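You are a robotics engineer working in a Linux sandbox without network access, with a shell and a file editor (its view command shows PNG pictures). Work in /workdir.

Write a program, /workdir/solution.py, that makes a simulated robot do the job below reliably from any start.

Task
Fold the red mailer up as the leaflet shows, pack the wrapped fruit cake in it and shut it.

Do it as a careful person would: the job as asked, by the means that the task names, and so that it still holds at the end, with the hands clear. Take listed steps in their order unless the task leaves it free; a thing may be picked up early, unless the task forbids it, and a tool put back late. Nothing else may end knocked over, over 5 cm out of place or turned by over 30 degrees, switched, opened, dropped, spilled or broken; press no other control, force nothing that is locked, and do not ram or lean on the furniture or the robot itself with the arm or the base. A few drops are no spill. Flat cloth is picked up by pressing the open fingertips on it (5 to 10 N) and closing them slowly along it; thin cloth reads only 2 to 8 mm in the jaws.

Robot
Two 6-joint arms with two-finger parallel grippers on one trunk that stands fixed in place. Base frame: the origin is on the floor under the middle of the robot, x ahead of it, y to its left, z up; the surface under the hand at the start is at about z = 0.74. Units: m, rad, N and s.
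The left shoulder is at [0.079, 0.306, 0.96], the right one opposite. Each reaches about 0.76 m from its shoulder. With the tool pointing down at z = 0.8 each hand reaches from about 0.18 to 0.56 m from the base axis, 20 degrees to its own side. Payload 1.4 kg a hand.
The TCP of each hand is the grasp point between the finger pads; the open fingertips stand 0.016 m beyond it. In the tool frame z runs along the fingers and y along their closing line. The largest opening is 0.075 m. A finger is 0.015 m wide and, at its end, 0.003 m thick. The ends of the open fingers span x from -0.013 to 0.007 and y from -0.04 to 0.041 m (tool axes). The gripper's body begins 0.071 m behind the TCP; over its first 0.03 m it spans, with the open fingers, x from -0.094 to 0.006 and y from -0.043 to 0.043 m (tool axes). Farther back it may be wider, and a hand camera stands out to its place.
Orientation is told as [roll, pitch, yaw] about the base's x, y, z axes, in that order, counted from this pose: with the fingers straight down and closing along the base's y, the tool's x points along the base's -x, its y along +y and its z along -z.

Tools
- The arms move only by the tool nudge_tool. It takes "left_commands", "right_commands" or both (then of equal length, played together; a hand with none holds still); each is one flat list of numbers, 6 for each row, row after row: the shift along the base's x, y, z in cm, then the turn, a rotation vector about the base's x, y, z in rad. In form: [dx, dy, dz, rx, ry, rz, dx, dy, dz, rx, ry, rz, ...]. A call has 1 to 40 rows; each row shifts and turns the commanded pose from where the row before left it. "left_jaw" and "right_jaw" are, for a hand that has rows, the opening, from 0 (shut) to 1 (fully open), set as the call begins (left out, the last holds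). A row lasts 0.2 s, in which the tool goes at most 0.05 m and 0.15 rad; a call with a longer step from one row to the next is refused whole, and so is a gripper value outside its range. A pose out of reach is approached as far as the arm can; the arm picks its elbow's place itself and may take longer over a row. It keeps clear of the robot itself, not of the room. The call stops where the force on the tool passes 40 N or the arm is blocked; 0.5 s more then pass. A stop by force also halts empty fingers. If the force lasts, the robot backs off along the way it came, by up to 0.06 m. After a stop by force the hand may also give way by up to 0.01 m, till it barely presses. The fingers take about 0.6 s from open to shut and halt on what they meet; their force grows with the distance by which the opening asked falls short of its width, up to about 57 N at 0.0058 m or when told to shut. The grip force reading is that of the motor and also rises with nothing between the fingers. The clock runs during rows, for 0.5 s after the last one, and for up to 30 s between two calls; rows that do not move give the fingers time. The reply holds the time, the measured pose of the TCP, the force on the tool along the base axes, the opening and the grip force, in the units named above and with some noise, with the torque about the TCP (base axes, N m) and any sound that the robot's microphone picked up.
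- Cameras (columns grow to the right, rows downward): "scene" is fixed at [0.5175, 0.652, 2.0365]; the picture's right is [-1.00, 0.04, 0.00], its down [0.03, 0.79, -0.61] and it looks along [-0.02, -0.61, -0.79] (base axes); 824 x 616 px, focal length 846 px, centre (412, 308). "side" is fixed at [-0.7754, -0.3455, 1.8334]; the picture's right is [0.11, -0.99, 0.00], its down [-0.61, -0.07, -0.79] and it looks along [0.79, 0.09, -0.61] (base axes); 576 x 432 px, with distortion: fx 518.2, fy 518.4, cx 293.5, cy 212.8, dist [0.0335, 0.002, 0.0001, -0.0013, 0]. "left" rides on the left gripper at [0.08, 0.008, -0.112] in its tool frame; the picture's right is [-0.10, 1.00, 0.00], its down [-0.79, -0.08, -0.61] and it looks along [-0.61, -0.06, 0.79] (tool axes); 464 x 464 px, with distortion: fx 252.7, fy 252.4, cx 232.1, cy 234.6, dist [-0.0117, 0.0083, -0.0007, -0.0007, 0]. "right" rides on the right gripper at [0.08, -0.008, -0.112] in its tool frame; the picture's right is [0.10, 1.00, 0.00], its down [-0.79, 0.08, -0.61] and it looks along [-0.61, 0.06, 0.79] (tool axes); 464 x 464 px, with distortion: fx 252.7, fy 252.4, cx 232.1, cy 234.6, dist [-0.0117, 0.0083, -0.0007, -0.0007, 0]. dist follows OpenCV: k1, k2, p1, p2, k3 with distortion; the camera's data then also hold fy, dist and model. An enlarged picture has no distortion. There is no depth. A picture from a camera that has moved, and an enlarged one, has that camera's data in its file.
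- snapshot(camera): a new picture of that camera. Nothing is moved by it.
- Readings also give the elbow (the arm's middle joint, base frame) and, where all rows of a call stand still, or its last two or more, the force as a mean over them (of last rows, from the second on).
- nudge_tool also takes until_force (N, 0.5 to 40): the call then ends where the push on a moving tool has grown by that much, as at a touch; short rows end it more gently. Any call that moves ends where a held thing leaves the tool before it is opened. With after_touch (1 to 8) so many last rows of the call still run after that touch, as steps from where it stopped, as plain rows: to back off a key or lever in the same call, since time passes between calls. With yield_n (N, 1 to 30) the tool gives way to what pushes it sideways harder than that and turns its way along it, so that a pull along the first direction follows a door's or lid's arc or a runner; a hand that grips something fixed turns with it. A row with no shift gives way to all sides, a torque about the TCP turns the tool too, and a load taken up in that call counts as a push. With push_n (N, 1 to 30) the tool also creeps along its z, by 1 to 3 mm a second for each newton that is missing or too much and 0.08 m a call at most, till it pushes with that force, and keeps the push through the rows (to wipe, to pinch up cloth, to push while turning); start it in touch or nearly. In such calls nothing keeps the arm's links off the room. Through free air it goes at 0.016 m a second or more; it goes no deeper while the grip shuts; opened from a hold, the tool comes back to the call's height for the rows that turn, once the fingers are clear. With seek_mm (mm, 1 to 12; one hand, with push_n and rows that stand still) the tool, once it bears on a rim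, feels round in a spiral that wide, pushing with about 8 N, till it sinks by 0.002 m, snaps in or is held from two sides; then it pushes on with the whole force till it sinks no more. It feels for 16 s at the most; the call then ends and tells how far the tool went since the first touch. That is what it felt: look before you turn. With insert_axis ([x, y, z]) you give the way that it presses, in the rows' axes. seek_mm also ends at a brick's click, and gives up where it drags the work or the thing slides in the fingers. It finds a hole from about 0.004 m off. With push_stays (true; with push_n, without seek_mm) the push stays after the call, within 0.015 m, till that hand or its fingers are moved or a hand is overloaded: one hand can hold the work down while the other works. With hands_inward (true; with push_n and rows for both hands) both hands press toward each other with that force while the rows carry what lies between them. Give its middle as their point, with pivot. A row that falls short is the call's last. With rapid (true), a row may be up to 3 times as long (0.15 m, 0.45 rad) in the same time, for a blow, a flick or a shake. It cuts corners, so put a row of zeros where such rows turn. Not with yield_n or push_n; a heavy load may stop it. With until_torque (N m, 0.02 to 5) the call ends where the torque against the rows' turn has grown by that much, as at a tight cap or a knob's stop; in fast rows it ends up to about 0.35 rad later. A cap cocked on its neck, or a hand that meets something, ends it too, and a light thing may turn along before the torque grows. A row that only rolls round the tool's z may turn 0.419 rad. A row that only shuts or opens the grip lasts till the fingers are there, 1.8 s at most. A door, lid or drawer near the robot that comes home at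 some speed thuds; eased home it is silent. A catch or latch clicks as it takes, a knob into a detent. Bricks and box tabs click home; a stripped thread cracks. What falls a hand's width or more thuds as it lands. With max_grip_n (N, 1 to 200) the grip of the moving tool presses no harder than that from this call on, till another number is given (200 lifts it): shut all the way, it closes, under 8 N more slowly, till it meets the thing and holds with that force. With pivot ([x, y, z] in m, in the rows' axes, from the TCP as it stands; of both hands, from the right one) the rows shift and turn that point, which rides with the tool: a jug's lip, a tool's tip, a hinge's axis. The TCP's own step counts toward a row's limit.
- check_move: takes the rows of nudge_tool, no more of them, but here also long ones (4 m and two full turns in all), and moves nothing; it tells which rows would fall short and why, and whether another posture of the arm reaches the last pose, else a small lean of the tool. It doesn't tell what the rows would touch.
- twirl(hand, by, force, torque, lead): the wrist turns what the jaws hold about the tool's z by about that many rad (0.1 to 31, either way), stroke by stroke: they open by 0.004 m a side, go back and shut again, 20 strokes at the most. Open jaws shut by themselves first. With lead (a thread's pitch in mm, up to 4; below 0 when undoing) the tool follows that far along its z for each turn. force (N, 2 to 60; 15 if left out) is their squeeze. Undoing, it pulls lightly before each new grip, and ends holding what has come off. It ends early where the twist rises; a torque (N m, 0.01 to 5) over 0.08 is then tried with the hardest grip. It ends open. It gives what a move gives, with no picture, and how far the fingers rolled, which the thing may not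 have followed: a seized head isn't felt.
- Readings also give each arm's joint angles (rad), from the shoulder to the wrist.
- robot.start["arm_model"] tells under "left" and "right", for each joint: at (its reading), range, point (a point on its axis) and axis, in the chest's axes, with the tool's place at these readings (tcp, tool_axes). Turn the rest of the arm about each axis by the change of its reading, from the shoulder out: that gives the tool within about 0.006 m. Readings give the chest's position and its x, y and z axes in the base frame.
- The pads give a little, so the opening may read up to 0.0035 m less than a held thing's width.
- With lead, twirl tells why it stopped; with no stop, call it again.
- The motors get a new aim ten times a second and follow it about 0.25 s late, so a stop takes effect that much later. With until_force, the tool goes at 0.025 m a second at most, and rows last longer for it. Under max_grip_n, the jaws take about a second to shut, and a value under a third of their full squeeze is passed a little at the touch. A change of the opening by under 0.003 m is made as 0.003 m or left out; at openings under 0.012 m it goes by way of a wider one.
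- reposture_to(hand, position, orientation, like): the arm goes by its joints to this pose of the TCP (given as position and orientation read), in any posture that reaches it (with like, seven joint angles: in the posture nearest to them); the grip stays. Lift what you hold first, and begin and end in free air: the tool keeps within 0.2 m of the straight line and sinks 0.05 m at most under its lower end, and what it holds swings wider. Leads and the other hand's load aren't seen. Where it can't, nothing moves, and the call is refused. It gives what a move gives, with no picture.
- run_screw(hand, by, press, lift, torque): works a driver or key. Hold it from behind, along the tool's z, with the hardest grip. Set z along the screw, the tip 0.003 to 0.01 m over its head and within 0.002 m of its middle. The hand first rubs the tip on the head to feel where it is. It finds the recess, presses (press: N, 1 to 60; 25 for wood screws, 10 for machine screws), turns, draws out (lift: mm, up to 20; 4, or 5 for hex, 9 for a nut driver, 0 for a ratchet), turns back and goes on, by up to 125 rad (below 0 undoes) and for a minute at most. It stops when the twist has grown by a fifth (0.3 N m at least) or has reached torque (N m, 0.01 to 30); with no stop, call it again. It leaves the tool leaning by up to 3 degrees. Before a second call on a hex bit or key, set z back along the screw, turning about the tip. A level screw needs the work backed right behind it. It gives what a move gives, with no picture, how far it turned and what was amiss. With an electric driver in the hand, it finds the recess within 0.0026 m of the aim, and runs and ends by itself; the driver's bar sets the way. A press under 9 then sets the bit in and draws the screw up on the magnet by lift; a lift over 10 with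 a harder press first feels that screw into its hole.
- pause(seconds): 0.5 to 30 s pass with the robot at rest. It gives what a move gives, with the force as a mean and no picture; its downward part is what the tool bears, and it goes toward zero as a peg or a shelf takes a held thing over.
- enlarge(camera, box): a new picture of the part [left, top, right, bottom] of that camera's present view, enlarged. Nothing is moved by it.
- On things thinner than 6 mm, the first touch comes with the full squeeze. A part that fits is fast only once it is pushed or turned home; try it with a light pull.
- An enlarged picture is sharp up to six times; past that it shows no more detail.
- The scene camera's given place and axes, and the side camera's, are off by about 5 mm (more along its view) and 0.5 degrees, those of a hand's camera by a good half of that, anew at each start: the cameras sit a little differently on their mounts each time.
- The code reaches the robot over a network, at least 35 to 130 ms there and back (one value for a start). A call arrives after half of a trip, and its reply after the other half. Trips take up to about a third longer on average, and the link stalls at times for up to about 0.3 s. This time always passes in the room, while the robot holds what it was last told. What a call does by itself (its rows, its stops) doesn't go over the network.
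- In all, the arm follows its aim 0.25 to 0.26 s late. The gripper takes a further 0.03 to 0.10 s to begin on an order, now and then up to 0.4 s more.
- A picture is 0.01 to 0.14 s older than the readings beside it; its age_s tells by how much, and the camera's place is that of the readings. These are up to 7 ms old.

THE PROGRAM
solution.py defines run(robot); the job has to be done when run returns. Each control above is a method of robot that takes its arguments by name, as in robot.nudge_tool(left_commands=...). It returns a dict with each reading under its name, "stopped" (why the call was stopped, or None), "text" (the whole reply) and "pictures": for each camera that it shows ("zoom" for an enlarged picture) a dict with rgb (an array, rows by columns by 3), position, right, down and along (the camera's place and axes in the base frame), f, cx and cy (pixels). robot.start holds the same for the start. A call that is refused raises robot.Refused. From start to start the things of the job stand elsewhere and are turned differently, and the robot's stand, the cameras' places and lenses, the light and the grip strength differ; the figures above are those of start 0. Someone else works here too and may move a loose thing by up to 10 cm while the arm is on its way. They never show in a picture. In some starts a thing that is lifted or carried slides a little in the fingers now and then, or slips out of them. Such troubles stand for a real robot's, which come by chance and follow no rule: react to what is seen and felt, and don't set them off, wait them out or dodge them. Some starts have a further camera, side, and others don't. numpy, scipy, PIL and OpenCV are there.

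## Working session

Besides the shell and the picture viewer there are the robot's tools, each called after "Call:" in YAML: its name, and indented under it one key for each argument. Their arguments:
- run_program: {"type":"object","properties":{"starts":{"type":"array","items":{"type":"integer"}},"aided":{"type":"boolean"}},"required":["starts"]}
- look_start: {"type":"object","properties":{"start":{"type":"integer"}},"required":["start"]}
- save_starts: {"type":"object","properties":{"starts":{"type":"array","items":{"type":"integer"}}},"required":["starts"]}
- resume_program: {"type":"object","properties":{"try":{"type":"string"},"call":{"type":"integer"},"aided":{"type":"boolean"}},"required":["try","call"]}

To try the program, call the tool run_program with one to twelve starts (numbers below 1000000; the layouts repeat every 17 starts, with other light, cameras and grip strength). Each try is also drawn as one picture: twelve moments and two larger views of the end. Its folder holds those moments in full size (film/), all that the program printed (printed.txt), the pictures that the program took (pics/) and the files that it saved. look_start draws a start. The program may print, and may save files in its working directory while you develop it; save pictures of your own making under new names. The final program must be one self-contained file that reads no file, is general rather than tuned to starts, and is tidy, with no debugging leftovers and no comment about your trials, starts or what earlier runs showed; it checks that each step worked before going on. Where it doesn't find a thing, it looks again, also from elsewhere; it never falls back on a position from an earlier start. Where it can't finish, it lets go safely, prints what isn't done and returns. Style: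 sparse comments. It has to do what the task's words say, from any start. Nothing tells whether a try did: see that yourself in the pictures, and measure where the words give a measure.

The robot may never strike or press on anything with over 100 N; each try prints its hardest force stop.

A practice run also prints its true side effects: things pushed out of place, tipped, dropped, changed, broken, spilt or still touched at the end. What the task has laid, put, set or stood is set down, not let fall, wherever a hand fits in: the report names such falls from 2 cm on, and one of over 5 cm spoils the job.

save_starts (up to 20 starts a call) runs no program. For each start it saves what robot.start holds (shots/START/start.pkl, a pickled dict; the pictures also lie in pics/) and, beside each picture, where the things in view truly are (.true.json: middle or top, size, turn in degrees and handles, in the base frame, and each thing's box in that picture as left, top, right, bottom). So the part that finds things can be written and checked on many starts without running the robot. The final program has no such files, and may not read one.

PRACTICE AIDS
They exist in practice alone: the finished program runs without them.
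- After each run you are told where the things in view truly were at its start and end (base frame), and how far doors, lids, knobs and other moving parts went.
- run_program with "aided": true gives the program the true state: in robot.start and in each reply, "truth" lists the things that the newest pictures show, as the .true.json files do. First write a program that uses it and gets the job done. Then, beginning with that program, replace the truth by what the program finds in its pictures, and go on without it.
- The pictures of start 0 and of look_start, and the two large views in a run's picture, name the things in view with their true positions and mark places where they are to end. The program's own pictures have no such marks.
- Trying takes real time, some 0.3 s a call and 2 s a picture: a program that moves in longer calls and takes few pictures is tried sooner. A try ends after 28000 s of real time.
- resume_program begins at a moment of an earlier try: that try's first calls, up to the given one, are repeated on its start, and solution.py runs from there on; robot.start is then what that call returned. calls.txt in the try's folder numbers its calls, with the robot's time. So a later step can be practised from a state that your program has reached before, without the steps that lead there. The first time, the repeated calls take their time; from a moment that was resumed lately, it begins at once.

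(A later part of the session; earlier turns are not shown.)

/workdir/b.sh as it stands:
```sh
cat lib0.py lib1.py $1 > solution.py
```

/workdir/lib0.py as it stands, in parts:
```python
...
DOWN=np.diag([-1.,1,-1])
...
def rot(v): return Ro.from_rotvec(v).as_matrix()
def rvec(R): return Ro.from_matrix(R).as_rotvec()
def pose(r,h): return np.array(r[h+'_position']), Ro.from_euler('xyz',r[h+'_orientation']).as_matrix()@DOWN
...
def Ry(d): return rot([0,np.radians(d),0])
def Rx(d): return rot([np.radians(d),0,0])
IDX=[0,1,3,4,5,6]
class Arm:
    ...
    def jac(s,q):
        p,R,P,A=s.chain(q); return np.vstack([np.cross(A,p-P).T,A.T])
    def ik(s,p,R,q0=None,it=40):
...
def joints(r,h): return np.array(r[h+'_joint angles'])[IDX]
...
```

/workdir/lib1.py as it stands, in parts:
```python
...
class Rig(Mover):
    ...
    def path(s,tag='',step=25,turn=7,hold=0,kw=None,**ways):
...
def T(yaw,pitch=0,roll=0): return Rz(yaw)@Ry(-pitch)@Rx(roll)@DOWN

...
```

Call:
run_program:
  starts: [2]
  aided: true

```text
start 2: the program crashed; ended at 26 s after 14 calls; force stops 0; side effects: cake box front is still touched; picture: runs/016_start2/film.png
truly, at the start (base frame, m): red mailer middle [0.37, -0.065, 0.741], turned -117.0 degrees; wrapped fruit cake middle [0.632, 0.167, 0.759], turned 20.0 degrees; red mailer inside top [0.374, -0.066, 0.743], turned -117.0 degrees; red mailer left front ear middle [0.35, 0.095, 0.741], turned to -0.0 degrees (shut 90.0, open 0.0); red mailer right outer wall middle [0.306, -0.189, 0.741], turned to 0.0 degrees (shut 90.0, open 0.0); red mailer right front ear middle [0.228, -0.14, 0.741], turned to -0.0 degrees (shut 90.0, open 0.0); red mailer right wall top middle [0.29, -0.22, 0.741], turned to 0.0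 degrees (shut 90.0, open 0.0); red mailer front wall middle [0.288, -0.022, 0.741], turned to 0.0 degrees (shut 90.0, open 0.0); red mailer right inner wall middle [0.275, -0.25, 0.741], turned to 0.0 degrees (shut 90.0, open 0.0); red mailer right back ear middle [0.391, -0.224, 0.741], turned to 0.0 degrees (shut 90.0, open 0.0); red mailer left outer wall middle [0.435, 0.06, 0.741], turned to 0.0 degrees (shut 90.0, open 0.0); red mailer left wall top middle [0.451, 0.091, 0.741], turned to 0.0 degrees (shut 90.0, open 0.0); red mailer back wall middle [0.453, -0.107, 0.741], turned to -0.0 degrees (shut 90.0, open 0.0); red mailer left inner wall middle [0.466, 0.121, 0.741], turned to 0.0 degrees (shut 90.0, open 0.0); red mailer right lid wing middle [0.48, -0.256, 0.741], turned to 0.0 degrees (shut 90.0, open 0.0); red mailer lid middle [0.534, -0.149, 0.741], turned to -0.0 degrees (shut 90.0, open 0.0)
truly, at the end (base frame, m): red mailer middle [0.382, -0.074, 0.742], turned -118.0 degrees; wrapped fruit cake middle [0.632, 0.167, 0.759], turned 20.0 degrees; red mailer inside top [0.385, -0.076, 0.743], turned -118.0 degrees; red mailer front wall middle [0.3, -0.031, 0.742], turned to 0.1 degrees (shut 90.0, open 0.0); red mailer left front ear middle [0.362, 0.086, 0.742], turned to 0.2 degrees (shut 90.0, open 0.0); red mailer left outer wall middle [0.447, 0.05, 0.742], turned to 0.1 degrees (shut 90.0, open 0.0); red mailer back wall middle [0.464, -0.117, 0.742], turned to -0.1 degrees (shut 90.0, open 0.0); red mailer left wall top middle [0.463, 0.081, 0.742], turned to -0.0 degrees (shut 90.0, open 0.0); red mailer right front ear middle [0.239, -0.149, 0.742], turned to 0.1 degrees (shut 90.0, open 0.0); red mailer right outer wall middle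 [0.317, -0.198, 0.742], turned to 0.1 degrees (shut 90.0, open 0.0); red mailer left back ear middle [0.524, 0.001, 0.742], turned to 0.0 degrees (shut 90.0, open 0.0); red mailer left inner wall middle [0.479, 0.111, 0.742], turned to -0.0 degrees (shut 90.0, open 0.0); red mailer right wall top middle [0.301, -0.229, 0.742], turned to -0.0 degrees (shut 90.0, open 0.0); red mailer right back ear middle [0.402, -0.234, 0.742], turned to 0.0 degrees (shut 90.0, open 0.0); red mailer lid middle [0.545, -0.16, 0.742], turned to 0.1 degrees (shut 90.0, open 0.0); red mailer right inner wall middle [0.285, -0.26, 0.742], turned to -0.0 degrees (shut 90.0, open 0.0)
truly, parts that move: red mailer left front ear turns from 90 (shut) to 0 (open) degrees: -0 at the start, -0 to 0.2 on the way, 0.2 at the end; red mailer right outer wall turns from 90 (shut) to 0 (open) degrees: 0 at the start, 0 to 0.2 on the way, 0.1 at the end; red mailer right front ear turns from 90 (shut) to 0 (open) degrees: -0 at the start, -0 to 0.1 on the way, 0.1 at the end; red mailer right wall top turns from 90 (shut) to 0 (open) degrees: 0 at the start, 0 to 0 on the way, -0 at the end; red mailer front wall turns from 90 (shut) to 0 (open) degrees: 0 at the start, 0 to 12.3 on the way, 0.1 at the end; red mailer right inner wall turns from 90 (shut) to 0 (open) degrees: 0 at the start, 0 to 0 on the way, -0 at the end; red mailer right back ear turns from 90 (shut) to 0 (open) degrees: 0 at the start, 0 to 0 on the way, 0 at the end; red mailer left outer wall turns from 90 (shut) to 0 (open) degrees: 0 at the start, 0 to 0.1 on the way, 0.1 at the end
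down l tip[-92.3 30.6 1.1] err[-0.3 0.6 4.5] F[-1.6 -0.7 9.6]  box[0 0 1] -27.0/0 
shut l tip[-91.0 31.5 1.3] err[-2.1 1.5 4.6] F[-3.1 -0.9 9.8]  box[0 1 2] -27.0/0 
   w 65.0 g 5.8 [-8.8 -24.7 -2.0]
t2 l tip[-90.7 31.2 3.9] err[-3.8 1.2 5.7] F[-4.2 -1.2 9.2]  box[0 1 1] -27.0/0 fW=4 
   w 64.8 g 5.4 [-3.3 -35.4 -16.0]
t6 l tip[-91.6 31.2 6.5] err[-4.9 1.2 6.0] F[-3.8 -0.7 10.2]  box[2 1 1] -27.0/0 fW=8 
   w 57.9 g 9.8 [-8.2 -43.4 -5.0]
t10 l tip[-90.9 31.2 9.2] err[-7.9 1.2 6.9] F[-3.8 -1.2 9.2]  box[2 1 1] -27.0/0 fW=12 
   w 57.9 g 8.8 [-3.7 -45.6 -9.0]
t15 l tip[-85.2 31.0 9.1] err[-2.8 1.0 4.2] F[0.4 -1.0 5.3]  box[-2  1  2] -27.0/0 
   w 34.1 g 0.1 [-6.2 -9.9 0.0]
t20 l tip[-73.0 30.4 6.3] err[-2.6 0.4 3.0] F[-0.8 -0.2 1.8]  box[-4  1  2] -27.0/0 
   w 0.2 g 0.1 [-0.9 1.8 0.0]
IK left [-62.  30.   1.] 0.0103 [ 0.88  1.36  0.62  1.54  1.4  -1.2 ]
IK left [-61.  30.   0.] 0.0369 [ 0.88  1.43  0.48  1.54  1.4  -1.2 ]
IK left [-59.  30.  -1.] 0.0713 [ 0.87  1.51  0.3   1.54  1.39 -1.21]
IK left [-58.  30.  -1.] 0.0936 [ 0.87  1.42  0.47  1.54  1.39 -1.21]
IK left [-56.  30.  -2.] 0.1097 [ 0.87  1.38  0.55  1.54  1.38 -1.22]
IK left [-54.  30.  -2.] 0.0994 [ 0.86  1.36  0.62  1.54  1.38 -1.22]
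t30 l tip[-48.7 24.8 3.9] err[5.7 -5.2 6.1] F[3.9 -2.8 15.1]  box[15 -3  2] -28.0/0 
   w 0.2 g 0.1 [-0.9 -2.7 4.0]
IK left [-71.  30.   7.] 0.0908 [ 0.88  1.51  0.29  1.54  1.37 -1.21]
IK left [-87.  30.  16.] 0.03 [ 0.89  1.31  0.68  1.54  1.37 -1.2 ]
Traceback (most recent call last):
  File "solution.py", line 138, in run
    M.path('open',left=[PB(-53,-3,75,30)],hold=5,kw=dict(left_jaw=1))
    ~~~~~~^^^^^^^^^^^^^^^^^^^^^^^^^^^^^^^^^^^^^^^^^^^^^^^^^^^^^^^^^^^
  File "solution.py", line 90, in path
    s.r=s.robot.nudge_tool(**kw)
        ~~~~~~~~~~~~~~~~~~^^^^^^
Refused: row 1 steps farther than a row can; nothing moved
```

```bash
cd /workdir; ls runs/*/log.pkl; cat > stiff.py <<'E'
from lib0 import *
import sys,glob
np.set_printoptions(precision=2,suppress=True,linewidth=200)
s=pickle.load(open('shots/2/start.pkl','rb'))
L=[]
for f in sorted(glob.glob('runs/*/log.pkl')):
    l=pickle.load(open(f,'rb'))
    if isinstance(l,list) and len(l[0])==3 and isinstance(l[0][0],dict): L+=[(f,)+x for x in l]
print(len(L), L[-1][2].keys())
for h in ('left','right'):
    A=Arm(s,h); D=[];Tq=[]
    for f,cmd,r,hold in L:
        if not hold or r['stopped']: continue
        q=joints(r,h); qc,_=A.ik(*cmd[h],q); qm,_=A.ik(*pose(r,h),q); J=A.jac(q)
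        tau=-J.T@np.r_[r.get(h+'_mean force',r[h+'_ft_force']),r[h+'_torque']]
        if f[5:8] in sys.argv[1:]: D.append(qc-qm);Tq.append(tau)
    D=np.array(D);Tq=np.array(Tq); print(h,len(D))
    for j in range(6):
        k,b=np.polyfit(D[:,j],Tq[:,j],1); print(j,'k %.1f b %.2f res %.2f spread %.2f'%(k,b,np.std(Tq[:,j]-k*D[:,j]-b),Tq[:,j].std()))
E
python3 stiff.py 014 016;  python3 stiff.py 016 015; cat runs/016_start2/calls.txt | cut -c1-150 | head
```

```text
runs/004_start2/log.pkl
runs/005_start2/log.pkl
runs/010_start2/log.pkl
runs/011_start2/log.pkl
runs/012_start2/log.pkl
runs/013_start2/log.pkl
runs/014_start2/log.pkl
runs/015_start2/log.pkl
runs/016_start2/log.pkl
210 dict_keys(['stopped', 'text', 't', 'left_position', 'left_orientation', 'left_ft_force', 'left_mean force', 'left_torque', 'left_opening', 'left_grasp_force', 'left_joint angles', 'left_elbow', 'right_position', 'right_orientation', 'right_ft_force', 'right_mean force', 'right_torque', 'right_opening', 'right_grasp_force', 'right_joint angles', 'right_elbow', "left joints allow a turn about the tool's z of", 'chest position', 'chest axes', 'truth'])
left 66
0 k 264.0 b -0.12 res 0.53 spread 0.95
1 k 151.7 b 0.87 res 1.68 spread 2.24
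2 k -29.1 b -0.30 res 0.98 spread 1.01
3 k 14.2 b -0.11 res 0.22 spread 0.50
4 k 13.8 b -0.01 res 0.11 spread 0.23
5 k 10.4 b -0.01 res 0.05 spread 0.10
right 66
0 k -207.9 b 0.66 res 0.20 spread 0.31
1 k 371.0 b -0.17 res 1.28 spread 2.22
2 k -12.2 b 1.48 res 0.78 spread 0.78
3 k 5.7 b 0.17 res 0.20 spread 0.23
4 k -3.8 b 0.19 res 0.13 spread 0.13
5 k 5.2 b -0.02 res 0.05 spread 0.06
210 dict_keys(['stopped', 'text', 't', 'left_position', 'left_orientation', 'left_ft_force', 'left_mean force', 'left_torque', 'left_opening', 'left_grasp_force', 'left_joint angles', 'left_elbow', 'right_position', 'right_orientation', 'right_ft_force', 'right_mean force', 'right_torque', 'right_opening', 'right_grasp_force', 'right_joint angles', 'right_elbow', "left joints allow a turn about the tool's z of", 'chest position', 'chest axes', 'truth'])
left 23
0 k 168.9 b -0.10 res 0.30 spread 0.54
1 k 51.0 b 2.44 res 1.06 spread 1.29
2 k -9.8 b 1.32 res 0.72 spread 0.76
3 k 14.4 b -0.16 res 0.34 spread 0.44
4 k 11.8 b -0.02 res 0.07 spread 0.12
5 k 7.8 b -0.02 res 0.04 spread 0.07
right 23
0 k -4.0 b 0.02 res 0.04 spread 0.04
1 k 0.7 b 0.01 res 0.04 spread 0.04
2 k 99.2 b -0.48 res 0.07 spread 0.11
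3 k -85.7 b -0.46 res 0.05 spread 0.09
4 k -20.1 b 0.02 res 0.03 spread 0.03
5 k -0.5 b -0.01 res 0.02 spread 0.02
1 3.6 s nudge_tool
2 5.7 s nudge_tool
3 6.7 s nudge_tool
4 10.5 s nudge_tool
5 12.9 s nudge_tool
6 13.0 s enlarge
7 14.8 s nudge_tool
8 16.9 s nudge_tool
9 18.7 s nudge_tool
10 21.0 s nudge_tool
```

```bash
cd /workdir; cat > reach.py <<'E'
from lib0 import *
np.set_printoptions(precision=3,suppress=True,linewidth=200)
s=pickle.load(open('shots/2/start.pkl','rb')); A=Arm(s,'left')
print(A.lim); print(A.at); print(A.pt); print(A.ax); print(A.tcp)
m=s['arm_model']['left']; print(m['range'])
for z in (0.74,0.80,0.86):
  for r in (0.2,0.25,0.3,0.35,0.4,0.45,0.5,0.55,0.6,0.65,0.7):
    o=[]
    for ax in ('y','x'):
        ok=[]
        for t in range(-90,91,3):
            R=(Ry(t) if ax=='y' else Rx(t))@DOWN; p=np.array([0.06+r,0.3,z])-R[:,2]*0.016
            q,e=A.ik(p,R,np.array([0,1.5,1,0.8,1.57,0]),80)
            if e<1e-3: ok.append(t)
        o.append((min(ok),max(ok)) if ok else None)
    print(z,r,o)
E
python3 reach.py
```

```text
[[-2.583  3.019]
 [-1.536  2.059]
 [ 0.035  3.054]
 [-1.536  1.536]
 [ 0.035  3.107]
 [-2.059  2.059]]
[0.548 0.289 1.453 1.4   1.565 0.546]
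[[0.06  0.3   0.919]
 [0.077 0.29  0.96 ]
 [0.141 0.25  1.213]
 [0.356 0.119 1.23 ]
 [0.39  0.099 1.156]
 [0.356 0.119 1.121]]
[[ 0.     0.    -1.   ]
 [ 0.521  0.853  0.   ]
 [ 0.521  0.853  0.   ]
 [ 0.521  0.853  0.   ]
 [ 0.853 -0.521 -0.   ]
 [ 0.003  0.005  1.   ]]
[0.311 0.118 0.99 ]
[[-2.58309, 3.01942], [-1.53589, 2.05949], [0.0, 0.0], [0.03491, 3.05433], [-1.53589, 1.53589], [0.03491, 3.10669], [-2.05949, 2.05949]]
0.74 0.2 [(-30, 60), (-81, 81)]
0.74 0.25 [(-42, 48), (-78, 78)]
0.74 0.3 [(-54, 39), (-72, 72)]
0.74 0.35 [(-60, 30), (-69, 69)]
0.74 0.4 [(-66, 18), (-63, 63)]
0.74 0.45 [(-69, 9), (-48, 48)]
0.74 0.5 [(-75, -3), None]
0.74 0.55 [(-81, -15), None]
0.74 0.6 [(-90, -24), None]
0.74 0.65 [(-90, -36), None]
0.74 0.7 [(-90, -51), None]
0.8 0.2 [(-39, 54), (-78, 78)]
0.8 0.25 [(-45, 45), (-75, 75)]
0.8 0.3 [(-57, 33), (-72, 72)]
0.8 0.35 [(-66, 24), (-66, 66)]
0.8 0.4 [(-72, 15), (-60, 60)]
0.8 0.45 [(-75, 6), (-45, 45)]
0.8 0.5 [(-81, -6), None]
0.8 0.55 [(-84, -15), None]
0.8 0.6 [(-90, -27), None]
0.8 0.65 [(-90, -39), None]
0.8 0.7 [(-90, -51), None]
0.86 0.2 [(-54, 45), (-72, 72)]
0.86 0.25 [(-57, 36), (-69, 69)]
0.86 0.3 [(-63, 27), (-66, 66)]
0.86 0.35 [(-75, 18), (-60, 60)]
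0.86 0.4 [(-78, 9), (-54, 54)]
0.86 0.45 [(-81, 0), (-30, 30)]
0.86 0.5 [(-87, -9), None]
0.86 0.55 [(-90, -18), None]
0.86 0.6 [(-90, -30), None]
0.86 0.65 [(-90, -42), None]
0.86 0.7 [(-90, -51), None]
```

```bash
cd /workdir; cat > e7.py <<'E'
def run(robot):
    M=Rig(robot,[0.37,-0.065],-27); rng=np.random.default_rng(0)
    M.path(right=[((-100,-200,160),T(70,0))],left=[((0,280,200),T(-20,0))],kw=dict(left_jaw=0,right_jaw=0))
    for h,p,R in (('right',(-110,-200),T(70,0)),('right',(160,-190),T(45,10)),('left',(95,195),T(-10,5))):
        M.path(**{h:[((*p,100),R),((*p,14),R)]}); M.path(**{h:[((*p,-2),R)]},step=1,hold=2)
        for i in range(16):
            M.path(**{h:[((*(p+rng.uniform(-10,10,2)),rng.uniform(-6,-2)),rot(rng.uniform(-.05,.05,3))@R)]},step=3,hold=2)
        M.path(**{h:[((*p,120),R)]})
E
sh b.sh e7.py
```

```text
(no output)
```

Call:
run_program:
  starts: [2]

```text
start 2: the program crashed; ended at 0 s after 1 calls; force stops 0; side effects: none; picture: runs/017_start2/film.png
truly, at the start (base frame, m): red mailer middle [0.37, -0.065, 0.741], turned -117.0 degrees; wrapped fruit cake middle [0.632, 0.167, 0.759], turned 20.0 degrees; red mailer inside top [0.374, -0.066, 0.743], turned -117.0 degrees; red mailer left front ear middle [0.35, 0.095, 0.741], turned to -0.0 degrees (shut 90.0, open 0.0); red mailer right outer wall middle [0.306, -0.189, 0.741], turned to 0.0 degrees (shut 90.0, open 0.0); red mailer right front ear middle [0.228, -0.14, 0.741], turned to -0.0 degrees (shut 90.0, open 0.0); red mailer right wall top middle [0.29, -0.22, 0.741], turned to 0.0 degrees (shut 90.0, open 0.0); red mailer front wall middle [0.288, -0.022, 0.741], turned to 0.0 degrees (shut 90.0, open 0.0); red mailer right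 inner wall middle [0.275, -0.25, 0.741], turned to 0.0 degrees (shut 90.0, open 0.0); red mailer right back ear middle [0.391, -0.224, 0.741], turned to 0.0 degrees (shut 90.0, open 0.0); red mailer left outer wall middle [0.435, 0.06, 0.741], turned to 0.0 degrees (shut 90.0, open 0.0); red mailer left wall top middle [0.451, 0.091, 0.741], turned to 0.0 degrees (shut 90.0, open 0.0); red mailer back wall middle [0.453, -0.107, 0.741], turned to -0.0 degrees (shut 90.0, open 0.0); red mailer left inner wall middle [0.466, 0.121, 0.741], turned to 0.0 degrees (shut 90.0, open 0.0); red mailer right lid wing middle [0.48, -0.256, 0.741], turned to 0.0 degrees (shut 90.0, open 0.0); red mailer lid middle [0.534, -0.149, 0.741], turned to -0.0 degrees (shut 90.0, open 0.0)
truly, at the end (base frame, m): red mailer middle [0.37, -0.065, 0.741], turned -117.0 degrees; wrapped fruit cake middle [0.632, 0.167, 0.759], turned 20.0 degrees; red mailer inside top [0.374, -0.066, 0.743], turned -117.0 degrees; red mailer left front ear middle [0.35, 0.095, 0.741], turned to -0.0 degrees (shut 90.0, open 0.0); red mailer right outer wall middle [0.306, -0.189, 0.741], turned to 0.0 degrees (shut 90.0, open 0.0); red mailer right front ear middle [0.228, -0.14, 0.741], turned to -0.0 degrees (shut 90.0, open 0.0); red mailer right wall top middle [0.29, -0.22, 0.741], turned to 0.0 degrees (shut 90.0, open 0.0); red mailer front wall middle [0.288, -0.022, 0.741], turned to 0.0 degrees (shut 90.0, open 0.0); red mailer right inner wall middle [0.275, -0.25, 0.741], turned to 0.0 degrees (shut 90.0, open 0.0); red mailer right back ear middle [0.391, -0.224, 0.741], turned to 0.0 degrees (shut 90.0, open 0.0); red mailer left outer wall middle [0.435, 0.06, 0.741], turned to 0.0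 degrees (shut 90.0, open 0.0); red mailer left wall top middle [0.451, 0.091, 0.741], turned to 0.0 degrees (shut 90.0, open 0.0); red mailer back wall middle [0.453, -0.107, 0.741], turned to -0.0 degrees (shut 90.0, open 0.0); red mailer left inner wall middle [0.466, 0.121, 0.741], turned to 0.0 degrees (shut 90.0, open 0.0); red mailer right lid wing middle [0.48, -0.256, 0.741], turned to 0.0 degrees (shut 90.0, open 0.0); red mailer lid middle [0.534, -0.149, 0.741], turned to -0.0 degrees (shut 90.0, open 0.0)
truly, parts that move: red mailer left front ear turns from 90 (shut) to 0 (open) degrees: -0 at the start, -0 to -0 on the way, -0 at the end; red mailer right outer wall turns from 90 (shut) to 0 (open) degrees: 0 at the start, 0 to 0 on the way, 0 at the end; red mailer right front ear turns from 90 (shut) to 0 (open) degrees: -0 at the start, -0 to -0 on the way, -0 at the end; red mailer right wall top turns from 90 (shut) to 0 (open) degrees: 0 at the start, 0 to 0 on the way, 0 at the end; red mailer front wall turns from 90 (shut) to 0 (open) degrees: 0 at the start, 0 to 0 on the way, 0 at the end; red mailer right inner wall turns from 90 (shut) to 0 (open) degrees: 0 at the start, 0 to 0 on the way, 0 at the end; red mailer right back ear turns from 90 (shut) to 0 (open) degrees: 0 at the start, 0 to 0 on the way, 0 at the end; red mailer left outer wall turns from 90 (shut) to 0 (open) degrees: 0 at the start, 0 to 0 on the way, 0 at the end
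IK left [-30. 247. 207.] 0.0183 [ 0.35  0.83  0.71  1.54  1.57 -0.28]
IK left [-15. 264. 203.] 0.0706 [ 0.33  1.01  0.36  1.54  1.57 -0.4 ]
IK left [  0. 280. 200.] 0.0556 [ 0.31  1.19  0.05  1.54  1.57 -0.52]
Traceback (most recent call last):
  File "solution.py", line 125, in run
    M.path(right=[((-100,-200,160),T(70,0))],left=[((0,280,200),T(-20,0))],kw=dict(left_jaw=0,right_jaw=0))
    ~~~~~~^^^^^^^^^^^^^^^^^^^^^^^^^^^^^^^^^^^^^^^^^^^^^^^^^^^^^^^^^^^^^^^^^^^^^^^^^^^^^^^^^^^^^^^^^^^^^^^^^
  File "solution.py", line 90, in path
    s.r=s.robot.nudge_tool(**kw)
        ~~~~~~~~~~~~~~~~~~^^^^^^
Refused: row 8 steps farther than a row can; nothing moved
```

```bash
cd /workdir; cat > fake.py <<'E'
"""dry run of solution.py with ideal arms: python3 fake.py START"""
from lib0 import *
import sys,runpy,os,copy
class Refused(Exception): pass
class Fake:
    Refused=Refused
    def __init__(s,i):
        s.start=pickle.load(open(f'/workdir/shots/{i}/start.pkl','rb')); s.arm={h:Arm(s.start,h) for h in ('left','right')}
        s.r={k:v for k,v in s.start.items() if k not in('pictures','arm_model')}; s.r['truth']=[]; s.r['text']=''; s.r['stopped']=None
        s.cmd={h:pose(s.r,h) for h in s.arm}; s.q={h:joints(s.r,h) for h in s.arm}; s.n=0
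    def nudge_tool(s,**k):
        s.n+=1
        for h in s.arm:
            rows=np.reshape(k.get(h+'_commands',[]),(-1,6)); assert len(rows)<=40
            for w in rows:
                if np.linalg.norm(w[:3])>5 or np.linalg.norm(w[3:])>0.15: raise Refused('long row')
                p,R=s.cmd[h]; s.cmd[h]=(p+w[:3]/100,rot(w[3:])@R); s.q[h],e=s.arm[h].ik(*s.cmd[h],s.q[h])
                if e>0.001: print('FAKE: unreachable',h,s.n,e)
            p,R=s.cmd[h]; s.r[h+'_position']=list(p); s.r[h+'_orientation']=list(Ro.from_matrix(R@DOWN).as_euler('xyz'))
            q=np.zeros(7); q[IDX]=s.q[h]; s.r[h+'_joint angles']=list(q)
            if h+'_jaw' in k: s.r[h+'_opening']=max(k[h+'_jaw']*0.075,0.06 if 'max_grip_n' in k else 0)
        return dict(s.r)
    def pause(s,**k): return dict(s.r)
    def enlarge(s,**k): return {'pictures':{'zoom':s.start['pictures']['scene']}}
    def snapshot(s,camera): return {'pictures':{camera:s.start['pictures'][camera]}}
os.makedirs('/tmp/fk',exist_ok=True); os.chdir('/tmp/fk')
runpy.run_path('/workdir/solution.py')['run'](Fake(int(sys.argv[1]) if sys.argv[1:] else 2))
E
sed -i 's/left=\[((0,280,200),T(-20,0))\]/left=[((-40,240,170),T(-20,15))]/; s/(.left.,(95,195),T(-10,5))/("left",(95,195),T(-10,20))/; s/(160,-190),T(45,10)/(160,-190),T(45,15)/' e7.py; sh b.sh e7.py; python3 fake.py 2 | tail
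```

```text
(no output)
```

Call:
run_program:
  starts: [2]

```text
start 2: the program crashed; ended at 3 s after 2 calls; force stops 0; side effects: none; picture: runs/018_start2/film.png
truly, at the start (base frame, m): red mailer middle [0.37, -0.065, 0.741], turned -117.0 degrees; wrapped fruit cake middle [0.632, 0.167, 0.759], turned 20.0 degrees; red mailer inside top [0.374, -0.066, 0.743], turned -117.0 degrees; red mailer left front ear middle [0.35, 0.095, 0.741], turned to -0.0 degrees (shut 90.0, open 0.0); red mailer right outer wall middle [0.306, -0.189, 0.741], turned to 0.0 degrees (shut 90.0, open 0.0); red mailer right front ear middle [0.228, -0.14, 0.741], turned to -0.0 degrees (shut 90.0, open 0.0); red mailer right wall top middle [0.29, -0.22, 0.741], turned to 0.0 degrees (shut 90.0, open 0.0); red mailer front wall middle [0.288, -0.022, 0.741], turned to 0.0 degrees (shut 90.0, open 0.0); red mailer right inner wall middle [0.275, -0.25, 0.741], turned to 0.0 degrees (shut 90.0, open 0.0); red mailer right back ear middle [0.391, -0.224, 0.741], turned to 0.0 degrees (shut 90.0, open 0.0); red mailer left outer wall middle [0.435, 0.06, 0.741], turned to 0.0 degrees (shut 90.0, open 0.0); red mailer left wall top middle [0.451, 0.091, 0.741], turned to 0.0 degrees (shut 90.0, open 0.0); red mailer back wall middle [0.453, -0.107, 0.741], turned to -0.0 degrees (shut 90.0, open 0.0); red mailer left inner wall middle [0.466, 0.121, 0.741], turned to 0.0 degrees (shut 90.0, open 0.0); red mailer right lid wing middle [0.48, -0.256, 0.741], turned to 0.0 degrees (shut 90.0, open 0.0); red mailer lid middle [0.534, -0.149, 0.741], turned to -0.0 degrees (shut 90.0, open 0.0)
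truly, at the end (base frame, m): red mailer middle [0.37, -0.065, 0.741], turned -117.0 degrees; wrapped fruit cake middle [0.632, 0.167, 0.759], turned 20.0 degrees; red mailer inside top [0.374, -0.066, 0.743], turned -117.0 degrees; red mailer right front ear middle [0.228, -0.14, 0.741], turned to -0.0 degrees (shut 90.0, open 0.0); red mailer right inner wall middle [0.275, -0.25, 0.741], turned to 0.0 degrees (shut 90.0, open 0.0); red mailer right wall top middle [0.29, -0.22, 0.741], turned to 0.0 degrees (shut 90.0, open 0.0); red mailer right outer wall middle [0.306, -0.189, 0.741], turned to 0.0 degrees (shut 90.0, open 0.0); red mailer left inner wall middle [0.466, 0.121, 0.741], turned to 0.0 degrees (shut 90.0, open 0.0); red mailer left wall top middle [0.451, 0.091, 0.741], turned to 0.0 degrees (shut 90.0, open 0.0); red mailer left outer wall middle [0.435, 0.06, 0.741], turned to 0.0 degrees (shut 90.0, open 0.0); red mailer left front ear middle [0.35, 0.095, 0.741], turned to -0.0 degrees (shut 90.0, open 0.0); red mailer front wall middle [0.288, -0.022, 0.741], turned to 0.0 degrees (shut 90.0, open 0.0); red mailer right back ear middle [0.391, -0.224, 0.741], turned to 0.0 degrees (shut 90.0, open 0.0); red mailer left back ear middle [0.513, 0.011, 0.741], turned to 0.0 degrees (shut 90.0, open 0.0); red mailer back wall middle [0.453, -0.107, 0.741], turned to -0.0 degrees (shut 90.0, open 0.0); red mailer left lid wing middle [0.59, -0.042, 0.741], turned to 0.0 degrees (shut 90.0, open 0.0)
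truly, parts that move: red mailer left front ear turns from 90 (shut) to 0 (open) degrees: -0 at the start, -0 to -0 on the way, -0 at the end; red mailer right outer wall turns from 90 (shut) to 0 (open) degrees: 0 at the start, 0 to 0 on the way, 0 at the end; red mailer right front ear turns from 90 (shut) to 0 (open) degrees: -0 at the start, -0 to -0 on the way, -0 at the end; red mailer right wall top turns from 90 (shut) to 0 (open) degrees: 0 at the start, 0 to 0 on the way, 0 at the end; red mailer front wall turns from 90 (shut) to 0 (open) degrees: 0 at the start, 0 to 0 on the way, 0 at the end; red mailer right inner wall turns from 90 (shut) to 0 (open) degrees: 0 at the start, 0 to 0 on the way, 0 at the end; red mailer right back ear turns from 90 (shut) to 0 (open) degrees: 0 at the start, 0 to 0 on the way, 0 at the end; red mailer left outer wall turns from 90 (shut) to 0 (open) degrees: 0 at the start, 0 to 0 on the way, 0 at the end
CLAMP r tip[-105.0 -200.2 130.8] err[5.0 -0.2 116.8] F[0.5 -0.3 0.1] <right hand out of reach, approached as far as the arm can: row 2 (row 2: the arm would meet the robot's body; short by 0.01 m and 0.0 rad)>  
Traceback (most recent call last):
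  File "solution.py", line 127, in run
    M.path(**{h:[((*p,100),R),((*p,14),R)]}); M.path(**{h:[((*p,-2),R)]},step=1,hold=2)
    ~~~~~~^^^^^^^^^^^^^^^^^^^^^^^^^^^^^^^^^^
  File "solution.py", line 91, in path
    if 'out of reach' in s.r['text']: s.say('CLAMP',ways); raise RuntimeError('clamp')
                                                           ^^^^^^^^^^^^^^^^^^^^^^^^^^^
RuntimeError: clamp
```

```bash
cd /workdir; sed -i "s/('right',(-110,-200),T(70,0)),//; s/right=\[((-100,-200,160),T(70,0))\]/right=[((100,-200,160),T(45,15))]/" e7.py; sh b.sh e7.py; python3 fake.py 2 | tail; cat e7.py
```

```text
def run(robot):
    M=Rig(robot,[0.37,-0.065],-27); rng=np.random.default_rng(0)
    M.path(right=[((100,-200,160),T(45,15))],left=[((-40,240,170),T(-20,15))],kw=dict(left_jaw=0,right_jaw=0))
    for h,p,R in (('right',(160,-190),T(45,15)),("left",(95,195),T(-10,20))):
        M.path(**{h:[((*p,100),R),((*p,14),R)]}); M.path(**{h:[((*p,-2),R)]},step=1,hold=2)
        for i in range(16):
            M.path(**{h:[((*(p+rng.uniform(-10,10,2)),rng.uniform(-6,-2)),rot(rng.uniform(-.05,.05,3))@R)]},step=3,hold=2)
        M.path(**{h:[((*p,120),R)]})
```

Call:
run_program:
  starts: [2]

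```text
start 2: the program ran to its end; ended at 80 s after 39 calls; force stops 0; side effects: none; picture: runs/019_start2/film.png
truly, at the start (base frame, m): red mailer middle [0.37, -0.065, 0.741], turned -117.0 degrees; wrapped fruit cake middle [0.632, 0.167, 0.759], turned 20.0 degrees; red mailer inside top [0.374, -0.066, 0.743], turned -117.0 degrees; red mailer left front ear middle [0.35, 0.095, 0.741], turned to -0.0 degrees (shut 90.0, open 0.0); red mailer right outer wall middle [0.306, -0.189, 0.741], turned to 0.0 degrees (shut 90.0, open 0.0); red mailer right front ear middle [0.228, -0.14, 0.741], turned to -0.0 degrees (shut 90.0, open 0.0); red mailer right wall top middle [0.29, -0.22, 0.741], turned to 0.0 degrees (shut 90.0, open 0.0); red mailer front wall middle [0.288, -0.022, 0.741], turned to 0.0 degrees (shut 90.0, open 0.0); red mailer right inner wall middle [0.275, -0.25, 0.741], turned to 0.0 degrees (shut 90.0, open 0.0); red mailer right back ear middle [0.391, -0.224, 0.741], turned to 0.0 degrees (shut 90.0, open 0.0); red mailer left outer wall middle [0.435, 0.06, 0.741], turned to 0.0 degrees (shut 90.0, open 0.0); red mailer left wall top middle [0.451, 0.091, 0.741], turned to 0.0 degrees (shut 90.0, open 0.0); red mailer back wall middle [0.453, -0.107, 0.741], turned to -0.0 degrees (shut 90.0, open 0.0); red mailer left inner wall middle [0.466, 0.121, 0.741], turned to 0.0 degrees (shut 90.0, open 0.0); red mailer right lid wing middle [0.48, -0.256, 0.741], turned to 0.0 degrees (shut 90.0, open 0.0); red mailer lid middle [0.534, -0.149, 0.741], turned to -0.0 degrees (shut 90.0, open 0.0)
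truly, at the end (base frame, m): red mailer middle [0.37, -0.065, 0.741], turned -117.0 degrees; wrapped fruit cake middle [0.632, 0.167, 0.759], turned 20.0 degrees; red mailer inside top [0.374, -0.066, 0.743], turned -117.0 degrees; red mailer left back ear middle [0.513, 0.011, 0.741], turned to 0.0 degrees (shut 90.0, open 0.0); red mailer right lid wing middle [0.48, -0.256, 0.741], turned to 0.0 degrees (shut 90.0, open 0.0); red mailer right back ear middle [0.391, -0.224, 0.741], turned to 0.0 degrees (shut 90.0, open 0.0); red mailer left inner wall middle [0.466, 0.121, 0.741], turned to 0.0 degrees (shut 90.0, open 0.0); red mailer left wall top middle [0.451, 0.091, 0.741], turned to 0.0 degrees (shut 90.0, open 0.0); red mailer left outer wall middle [0.435, 0.06, 0.741], turned to 0.0 degrees (shut 90.0, open 0.0); red mailer left lid wing middle [0.59, -0.042, 0.741], turned to 0.0 degrees (shut 90.0, open 0.0); red mailer right wall top middle [0.29, -0.22, 0.741], turned to 0.0 degrees (shut 90.0, open 0.0); red mailer right inner wall middle [0.275, -0.25, 0.741], turned to 0.0 degrees (shut 90.0, open 0.0); red mailer right outer wall middle [0.306, -0.189, 0.741], turned to 0.0 degrees (shut 90.0, open 0.0); red mailer lid middle [0.534, -0.149, 0.741], turned to -0.0 degrees (shut 90.0, open 0.0); red mailer left front ear middle [0.35, 0.095, 0.741], turned to -0.0 degrees (shut 90.0, open 0.0); red mailer back wall middle [0.453, -0.107, 0.741], turned to -0.0 degrees (shut 90.0, open 0.0)
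truly, parts that move: red mailer left front ear turns from 90 (shut) to 0 (open) degrees: -0 at the start, -0 to -0 on the way, -0 at the end; red mailer right outer wall turns from 90 (shut) to 0 (open) degrees: 0 at the start, 0 to 0 on the way, 0 at the end; red mailer right front ear turns from 90 (shut) to 0 (open) degrees: -0 at the start, -0 to -0 on the way, -0 at the end; red mailer right wall top turns from 90 (shut) to 0 (open) degrees: 0 at the start, 0 to 0 on the way, 0 at the end; red mailer front wall turns from 90 (shut) to 0 (open) degrees: 0 at the start, 0 to 0 on the way, 0 at the end; red mailer right inner wall turns from 90 (shut) to 0 (open) degrees: 0 at the start, 0 to 0 on the way, 0 at the end; red mailer right back ear turns from 90 (shut) to 0 (open) degrees: 0 at the start, 0 to 0 on the way, 0 at the end; red mailer left outer wall turns from 90 (shut) to 0 (open) degrees: 0 at the start, 0 to 0 on the way, 0 at the end
```

```bash
cd /workdir; cat > stiff.py <<'E'
from lib0 import *
import sys,glob
np.set_printoptions(precision=2,suppress=True,linewidth=200)
s=pickle.load(open('shots/2/start.pkl','rb'))
L=pickle.load(open('runs/019_start2/log.pkl','rb'))
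for h in ('left','right'):
    A=Arm(s,h); D=[];Tq=[]
    for cmd,r,hold in L:
        if not hold or r['stopped'] or r[h+'_position'][2]>0.78: continue
        q=joints(r,h); J=A.jac(q); p,R=pose(r,h)
        d=np.linalg.solve(J,np.r_[cmd[h][0]-p,rvec(cmd[h][1]@R.T)])
        tau=-J.T@np.r_[r.get(h+'_mean force',r[h+'_ft_force']),r[h+'_torque']]
        D.append(d);Tq.append(tau)
    D=np.array(D);Tq=np.array(Tq); print(h,len(D)); print(np.c_[D*1000,Tq][:8])
    for j in range(6):
        k,b=np.polyfit(D[:,j],Tq[:,j],1); print(j,'k %.1f b %.2f res %.2f spread %.2f  k0 %.1f'%(k,b,np.std(Tq[:,j]-k*D[:,j]-b),Tq[:,j].std(),(Tq[:,j]**2).sum()/(Tq[:,j]*D[:,j]).sum()))
E
python3 stiff.py
```

```text
left 17
[[ -0.57   5.09   3.01 -11.65   0.4   -0.57   0.06   2.39   1.    -0.14  -0.03   0.02]
 [ -3.44   7.65  -6.38  23.76  24.76 -14.2   -1.16   2.57   1.78   0.57   0.39  -0.1 ]
 [ -2.66  17.45 -11.06 -27.24  21.33  -1.    -0.58   3.03   0.4   -1.14   0.21  -0.11]
 [ -2.18   6.47   0.87  22.42  10.6   -1.82  -0.59   1.15   0.72   0.19   0.17  -0.02]
 [  0.28  14.58 -15.64 -14.17   7.48   2.92   0.23   1.73   0.07  -0.91  -0.02  -0.03]
 [  0.46  11.58 -10.47  11.61   3.88   3.14   0.01   2.43   1.74   0.62   0.03   0.01]
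 [  2.68  14.98  -3.88 -39.45 -12.24   9.54   0.41   4.04   1.06  -1.01  -0.19   0.01]
 [ -0.61  16.    -9.03 -27.97  -2.01  -0.3   -0.06   2.63   0.48  -0.94   0.02  -0.06]]
0 k 255.3 b -0.09 res 0.30 spread 0.60  k0 352.1
1 k -54.5 b 3.68 res 1.01 spread 1.04  k0 346.2
2 k 50.7 b 1.28 res 0.69 spread 0.83  k0 1035.2
3 k 24.3 b 0.05 res 0.39 spread 0.69  k0 30.9
4 k 13.0 b -0.01 res 0.07 spread 0.20  k0 14.2
5 k 3.6 b -0.04 res 0.04 spread 0.04  k0 32.3
right 17
[[ -0.41   4.72   1.35  -7.56  -3.62  -2.37  -0.05   2.66   1.3   -0.01  -0.     0.  ]
 [ -0.03  12.48   0.46 -14.98  15.57 -13.57  -0.48   3.95   1.44  -0.5    0.22  -0.09]
 [  0.25   9.19   2.02 -27.78 -13.79   6.56   0.41   4.03   1.94  -0.11  -0.14  -0.02]
 [ -3.9    9.87  -7.45  -5.57  34.27 -20.09  -0.94   2.1    0.72  -0.31   0.48  -0.19]
 [  2.21   6.5   12.79 -13.44   4.19  -4.51   0.03   5.58   3.17   0.24   0.04  -0.05]
 [  2.24   5.71  -0.16  -9.24   9.23  -6.09  -0.2    2.36   1.34   0.09   0.17  -0.05]
 [  0.9   11.86   5.53 -29.82  17.48  -3.58   0.02   5.45   2.54  -0.12   0.13  -0.02]
 [  3.45   5.55   2.34 -21.15 -20.55   7.64   0.75   1.06  -0.1   -0.49  -0.35   0.07]]
0 k 118.1 b -0.25 res 0.37 spread 0.55  k0 200.7
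1 k 173.9 b 1.75 res 1.07 spread 1.23  k0 383.9
2 k 118.0 b 1.28 res 0.61 spread 0.82  k0 571.3
3 k 13.3 b 0.04 res 0.27 spread 0.33  k0 25.3
4 k 15.5 b 0.02 res 0.09 spread 0.28  k0 17.5
5 k 7.7 b -0.01 res 0.04 spread 0.09  k0 10.2
```

```bash
cd /workdir; cat > stiff2.py <<'E'
from lib0 import *
np.set_printoptions(precision=2,suppress=True,linewidth=200)
s=pickle.load(open('shots/2/start.pkl','rb'))
L=pickle.load(open('runs/019_start2/log.pkl','rb'))
for h in ('left','right'):
    A=Arm(s,h); X=[];Y=[]
    for cmd,r,hold in L:
        if not hold or r['stopped'] or r[h+'_position'][2]>0.78: continue
        p,R=pose(r,h); X.append(np.r_[(cmd[h][0]-p)*1000,np.degrees(rvec(cmd[h][1]@R.T))]); Y.append(np.r_[r.get(h+'_mean force',r[h+'_ft_force']),r[h+'_torque']]); J=A.jac(joints(r,h))
    X=np.array(X);Y=np.array(Y); print(h,joints(r,h)); print(np.c_[X,Y])
E
python3 stiff2.py
```

```text
left [ 0.44  0.99  0.78  1.04  1.51 -0.27]
[[ 0.91  0.01 -3.   -0.06 -0.2   0.01 -1.15  0.71  5.22  0.01  0.   -0.02]
 [-1.74  8.05 -3.1   2.04  0.56 -0.08  0.68 -2.78  4.42 -0.01  0.06  0.02]
 [ 8.08  1.78 -5.    0.57 -1.58  0.48 -5.63  1.42  8.29  0.    0.05  0.  ]
 [-5.11  5.54 -4.51  1.24  1.3   0.22  0.   -1.2   2.07  0.04 -0.01 -0.01]
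 [ 5.16 -1.29 -2.97 -0.02 -0.93  0.26 -3.51  2.21  5.09  0.    0.04 -0.03]
 [-1.42  0.98 -3.51  0.45  0.61  0.22  1.62 -0.77  4.03 -0.04  0.01  0.01]
 [ 5.21 -6.77 -5.48 -1.43 -1.08  0.17 -4.33  2.96 10.05  0.08  0.01 -0.02]
 [ 5.72 -2.69 -5.07 -0.61 -1.04 -0.01 -4.01  1.77  6.99  0.02  0.05  0.  ]
 [ 7.36 -5.03 -4.2  -0.67 -1.61 -0.32 -4.22  2.55  7.37  0.01  0.06 -0.01]
 [ 1.56  4.44 -6.16  1.01 -0.59  0.83 -1.37 -1.77 10.55 -0.01  0.03 -0.02]
 [-6.97  2.11 -6.03  0.6   1.8  -0.03  1.34 -0.2   8.23 -0.03  0.02  0.03]
 [ 5.54 -8.36 -3.29 -2.18 -1.15 -0.45 -4.38  3.57  7.48  0.06  0.    0.03]
 [ 3.53  4.72 -3.6   0.98 -0.72  0.63 -0.56 -1.99  6.8   0.07  0.03  0.  ]
 [ 7.28 -2.88 -4.77 -0.23 -1.81 -0.32 -4.69  2.38  9.13  0.    0.06  0.02]
 [ 7.63 -0.31 -3.82  0.01 -1.59  0.22 -4.15  0.58  6.36  0.    0.05  0.03]
 [ 4.87 -5.57 -5.6  -1.55 -1.21 -0.57 -3.19  2.69 10.2   0.03  0.08  0.  ]
 [ 1.28  4.72 -4.08  1.07 -0.61  0.61 -1.07 -1.13  8.49  0.02  0.07 -0.02]]
right [-0.01  0.32  1.87  0.67  1.46 -0.3 ]
[[ 0.34  0.35 -1.69  0.16 -0.1   0.16 -0.81  0.1   8.31 -0.06  0.03  0.01]
 [ 1.11 -3.18 -4.26 -1.05 -0.19  0.55 -2.42  1.3  13.11 -0.04  0.08  0.01]
 [ 4.    2.54 -2.81  0.83 -0.92 -0.14 -1.14 -1.04 12.65 -0.11  0.11 -0.03]
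 [ 2.62 -8.06 -2.25 -2.18 -0.27  0.44 -1.33  2.7   7.07 -0.02  0.06 -0.04]
 [-3.39 -0.08 -4.51 -0.3   0.31  0.32 -0.02  0.   16.46  0.02  0.08 -0.03]
 [ 1.21 -1.03 -1.86 -0.62 -0.24  0.31  0.01  0.53  7.12 -0.02  0.09  0.01]
 [ 2.49 -2.81 -4.65 -1.04 -0.71 -0.03 -1.97 -0.17 17.2  -0.04  0.07  0.04]
 [ 2.91  5.04 -1.96  1.26 -0.72  0.08 -2.26 -2.1   4.48 -0.01  0.03  0.01]
 [ 0.49 -1.73 -4.01 -0.58 -0.27  0.61 -1.09  0.4  14.19 -0.01  0.08  0.  ]
 [-3.91  7.14 -2.23  1.54  0.92 -0.31 -1.01 -2.45  5.89 -0.01  0.02  0.  ]
 [-5.11 -1.92 -4.46 -0.76  1.    0.2   0.18  1.25 10.73  0.01  0.08  0.  ]
 [-3.51 -2.18 -5.28 -1.33  0.84  0.53 -2.17  1.43 14.12  0.03  0.08 -0.04]
 [-0.83  7.75 -3.56  1.32  0.37  0.39 -1.55 -2.74 10.69 -0.03  0.06  0.  ]
 [ 3.06  6.39 -2.94  1.19 -0.8   0.64 -2.39 -1.   10.06 -0.05  0.06 -0.03]
 [ 7.03 -2.33 -2.37 -0.89 -1.56  0.15 -2.51  1.89  7.78 -0.04  0.03 -0.01]
 [ 0.67  3.17 -3.26  0.56 -0.19 -0.01 -0.61 -1.33 11.1  -0.02  0.04  0.06]
 [11.35  3.26 -4.32  0.77 -2.25  0.8  -3.99 -1.26 14.15 -0.05  0.09  0.01]]
```

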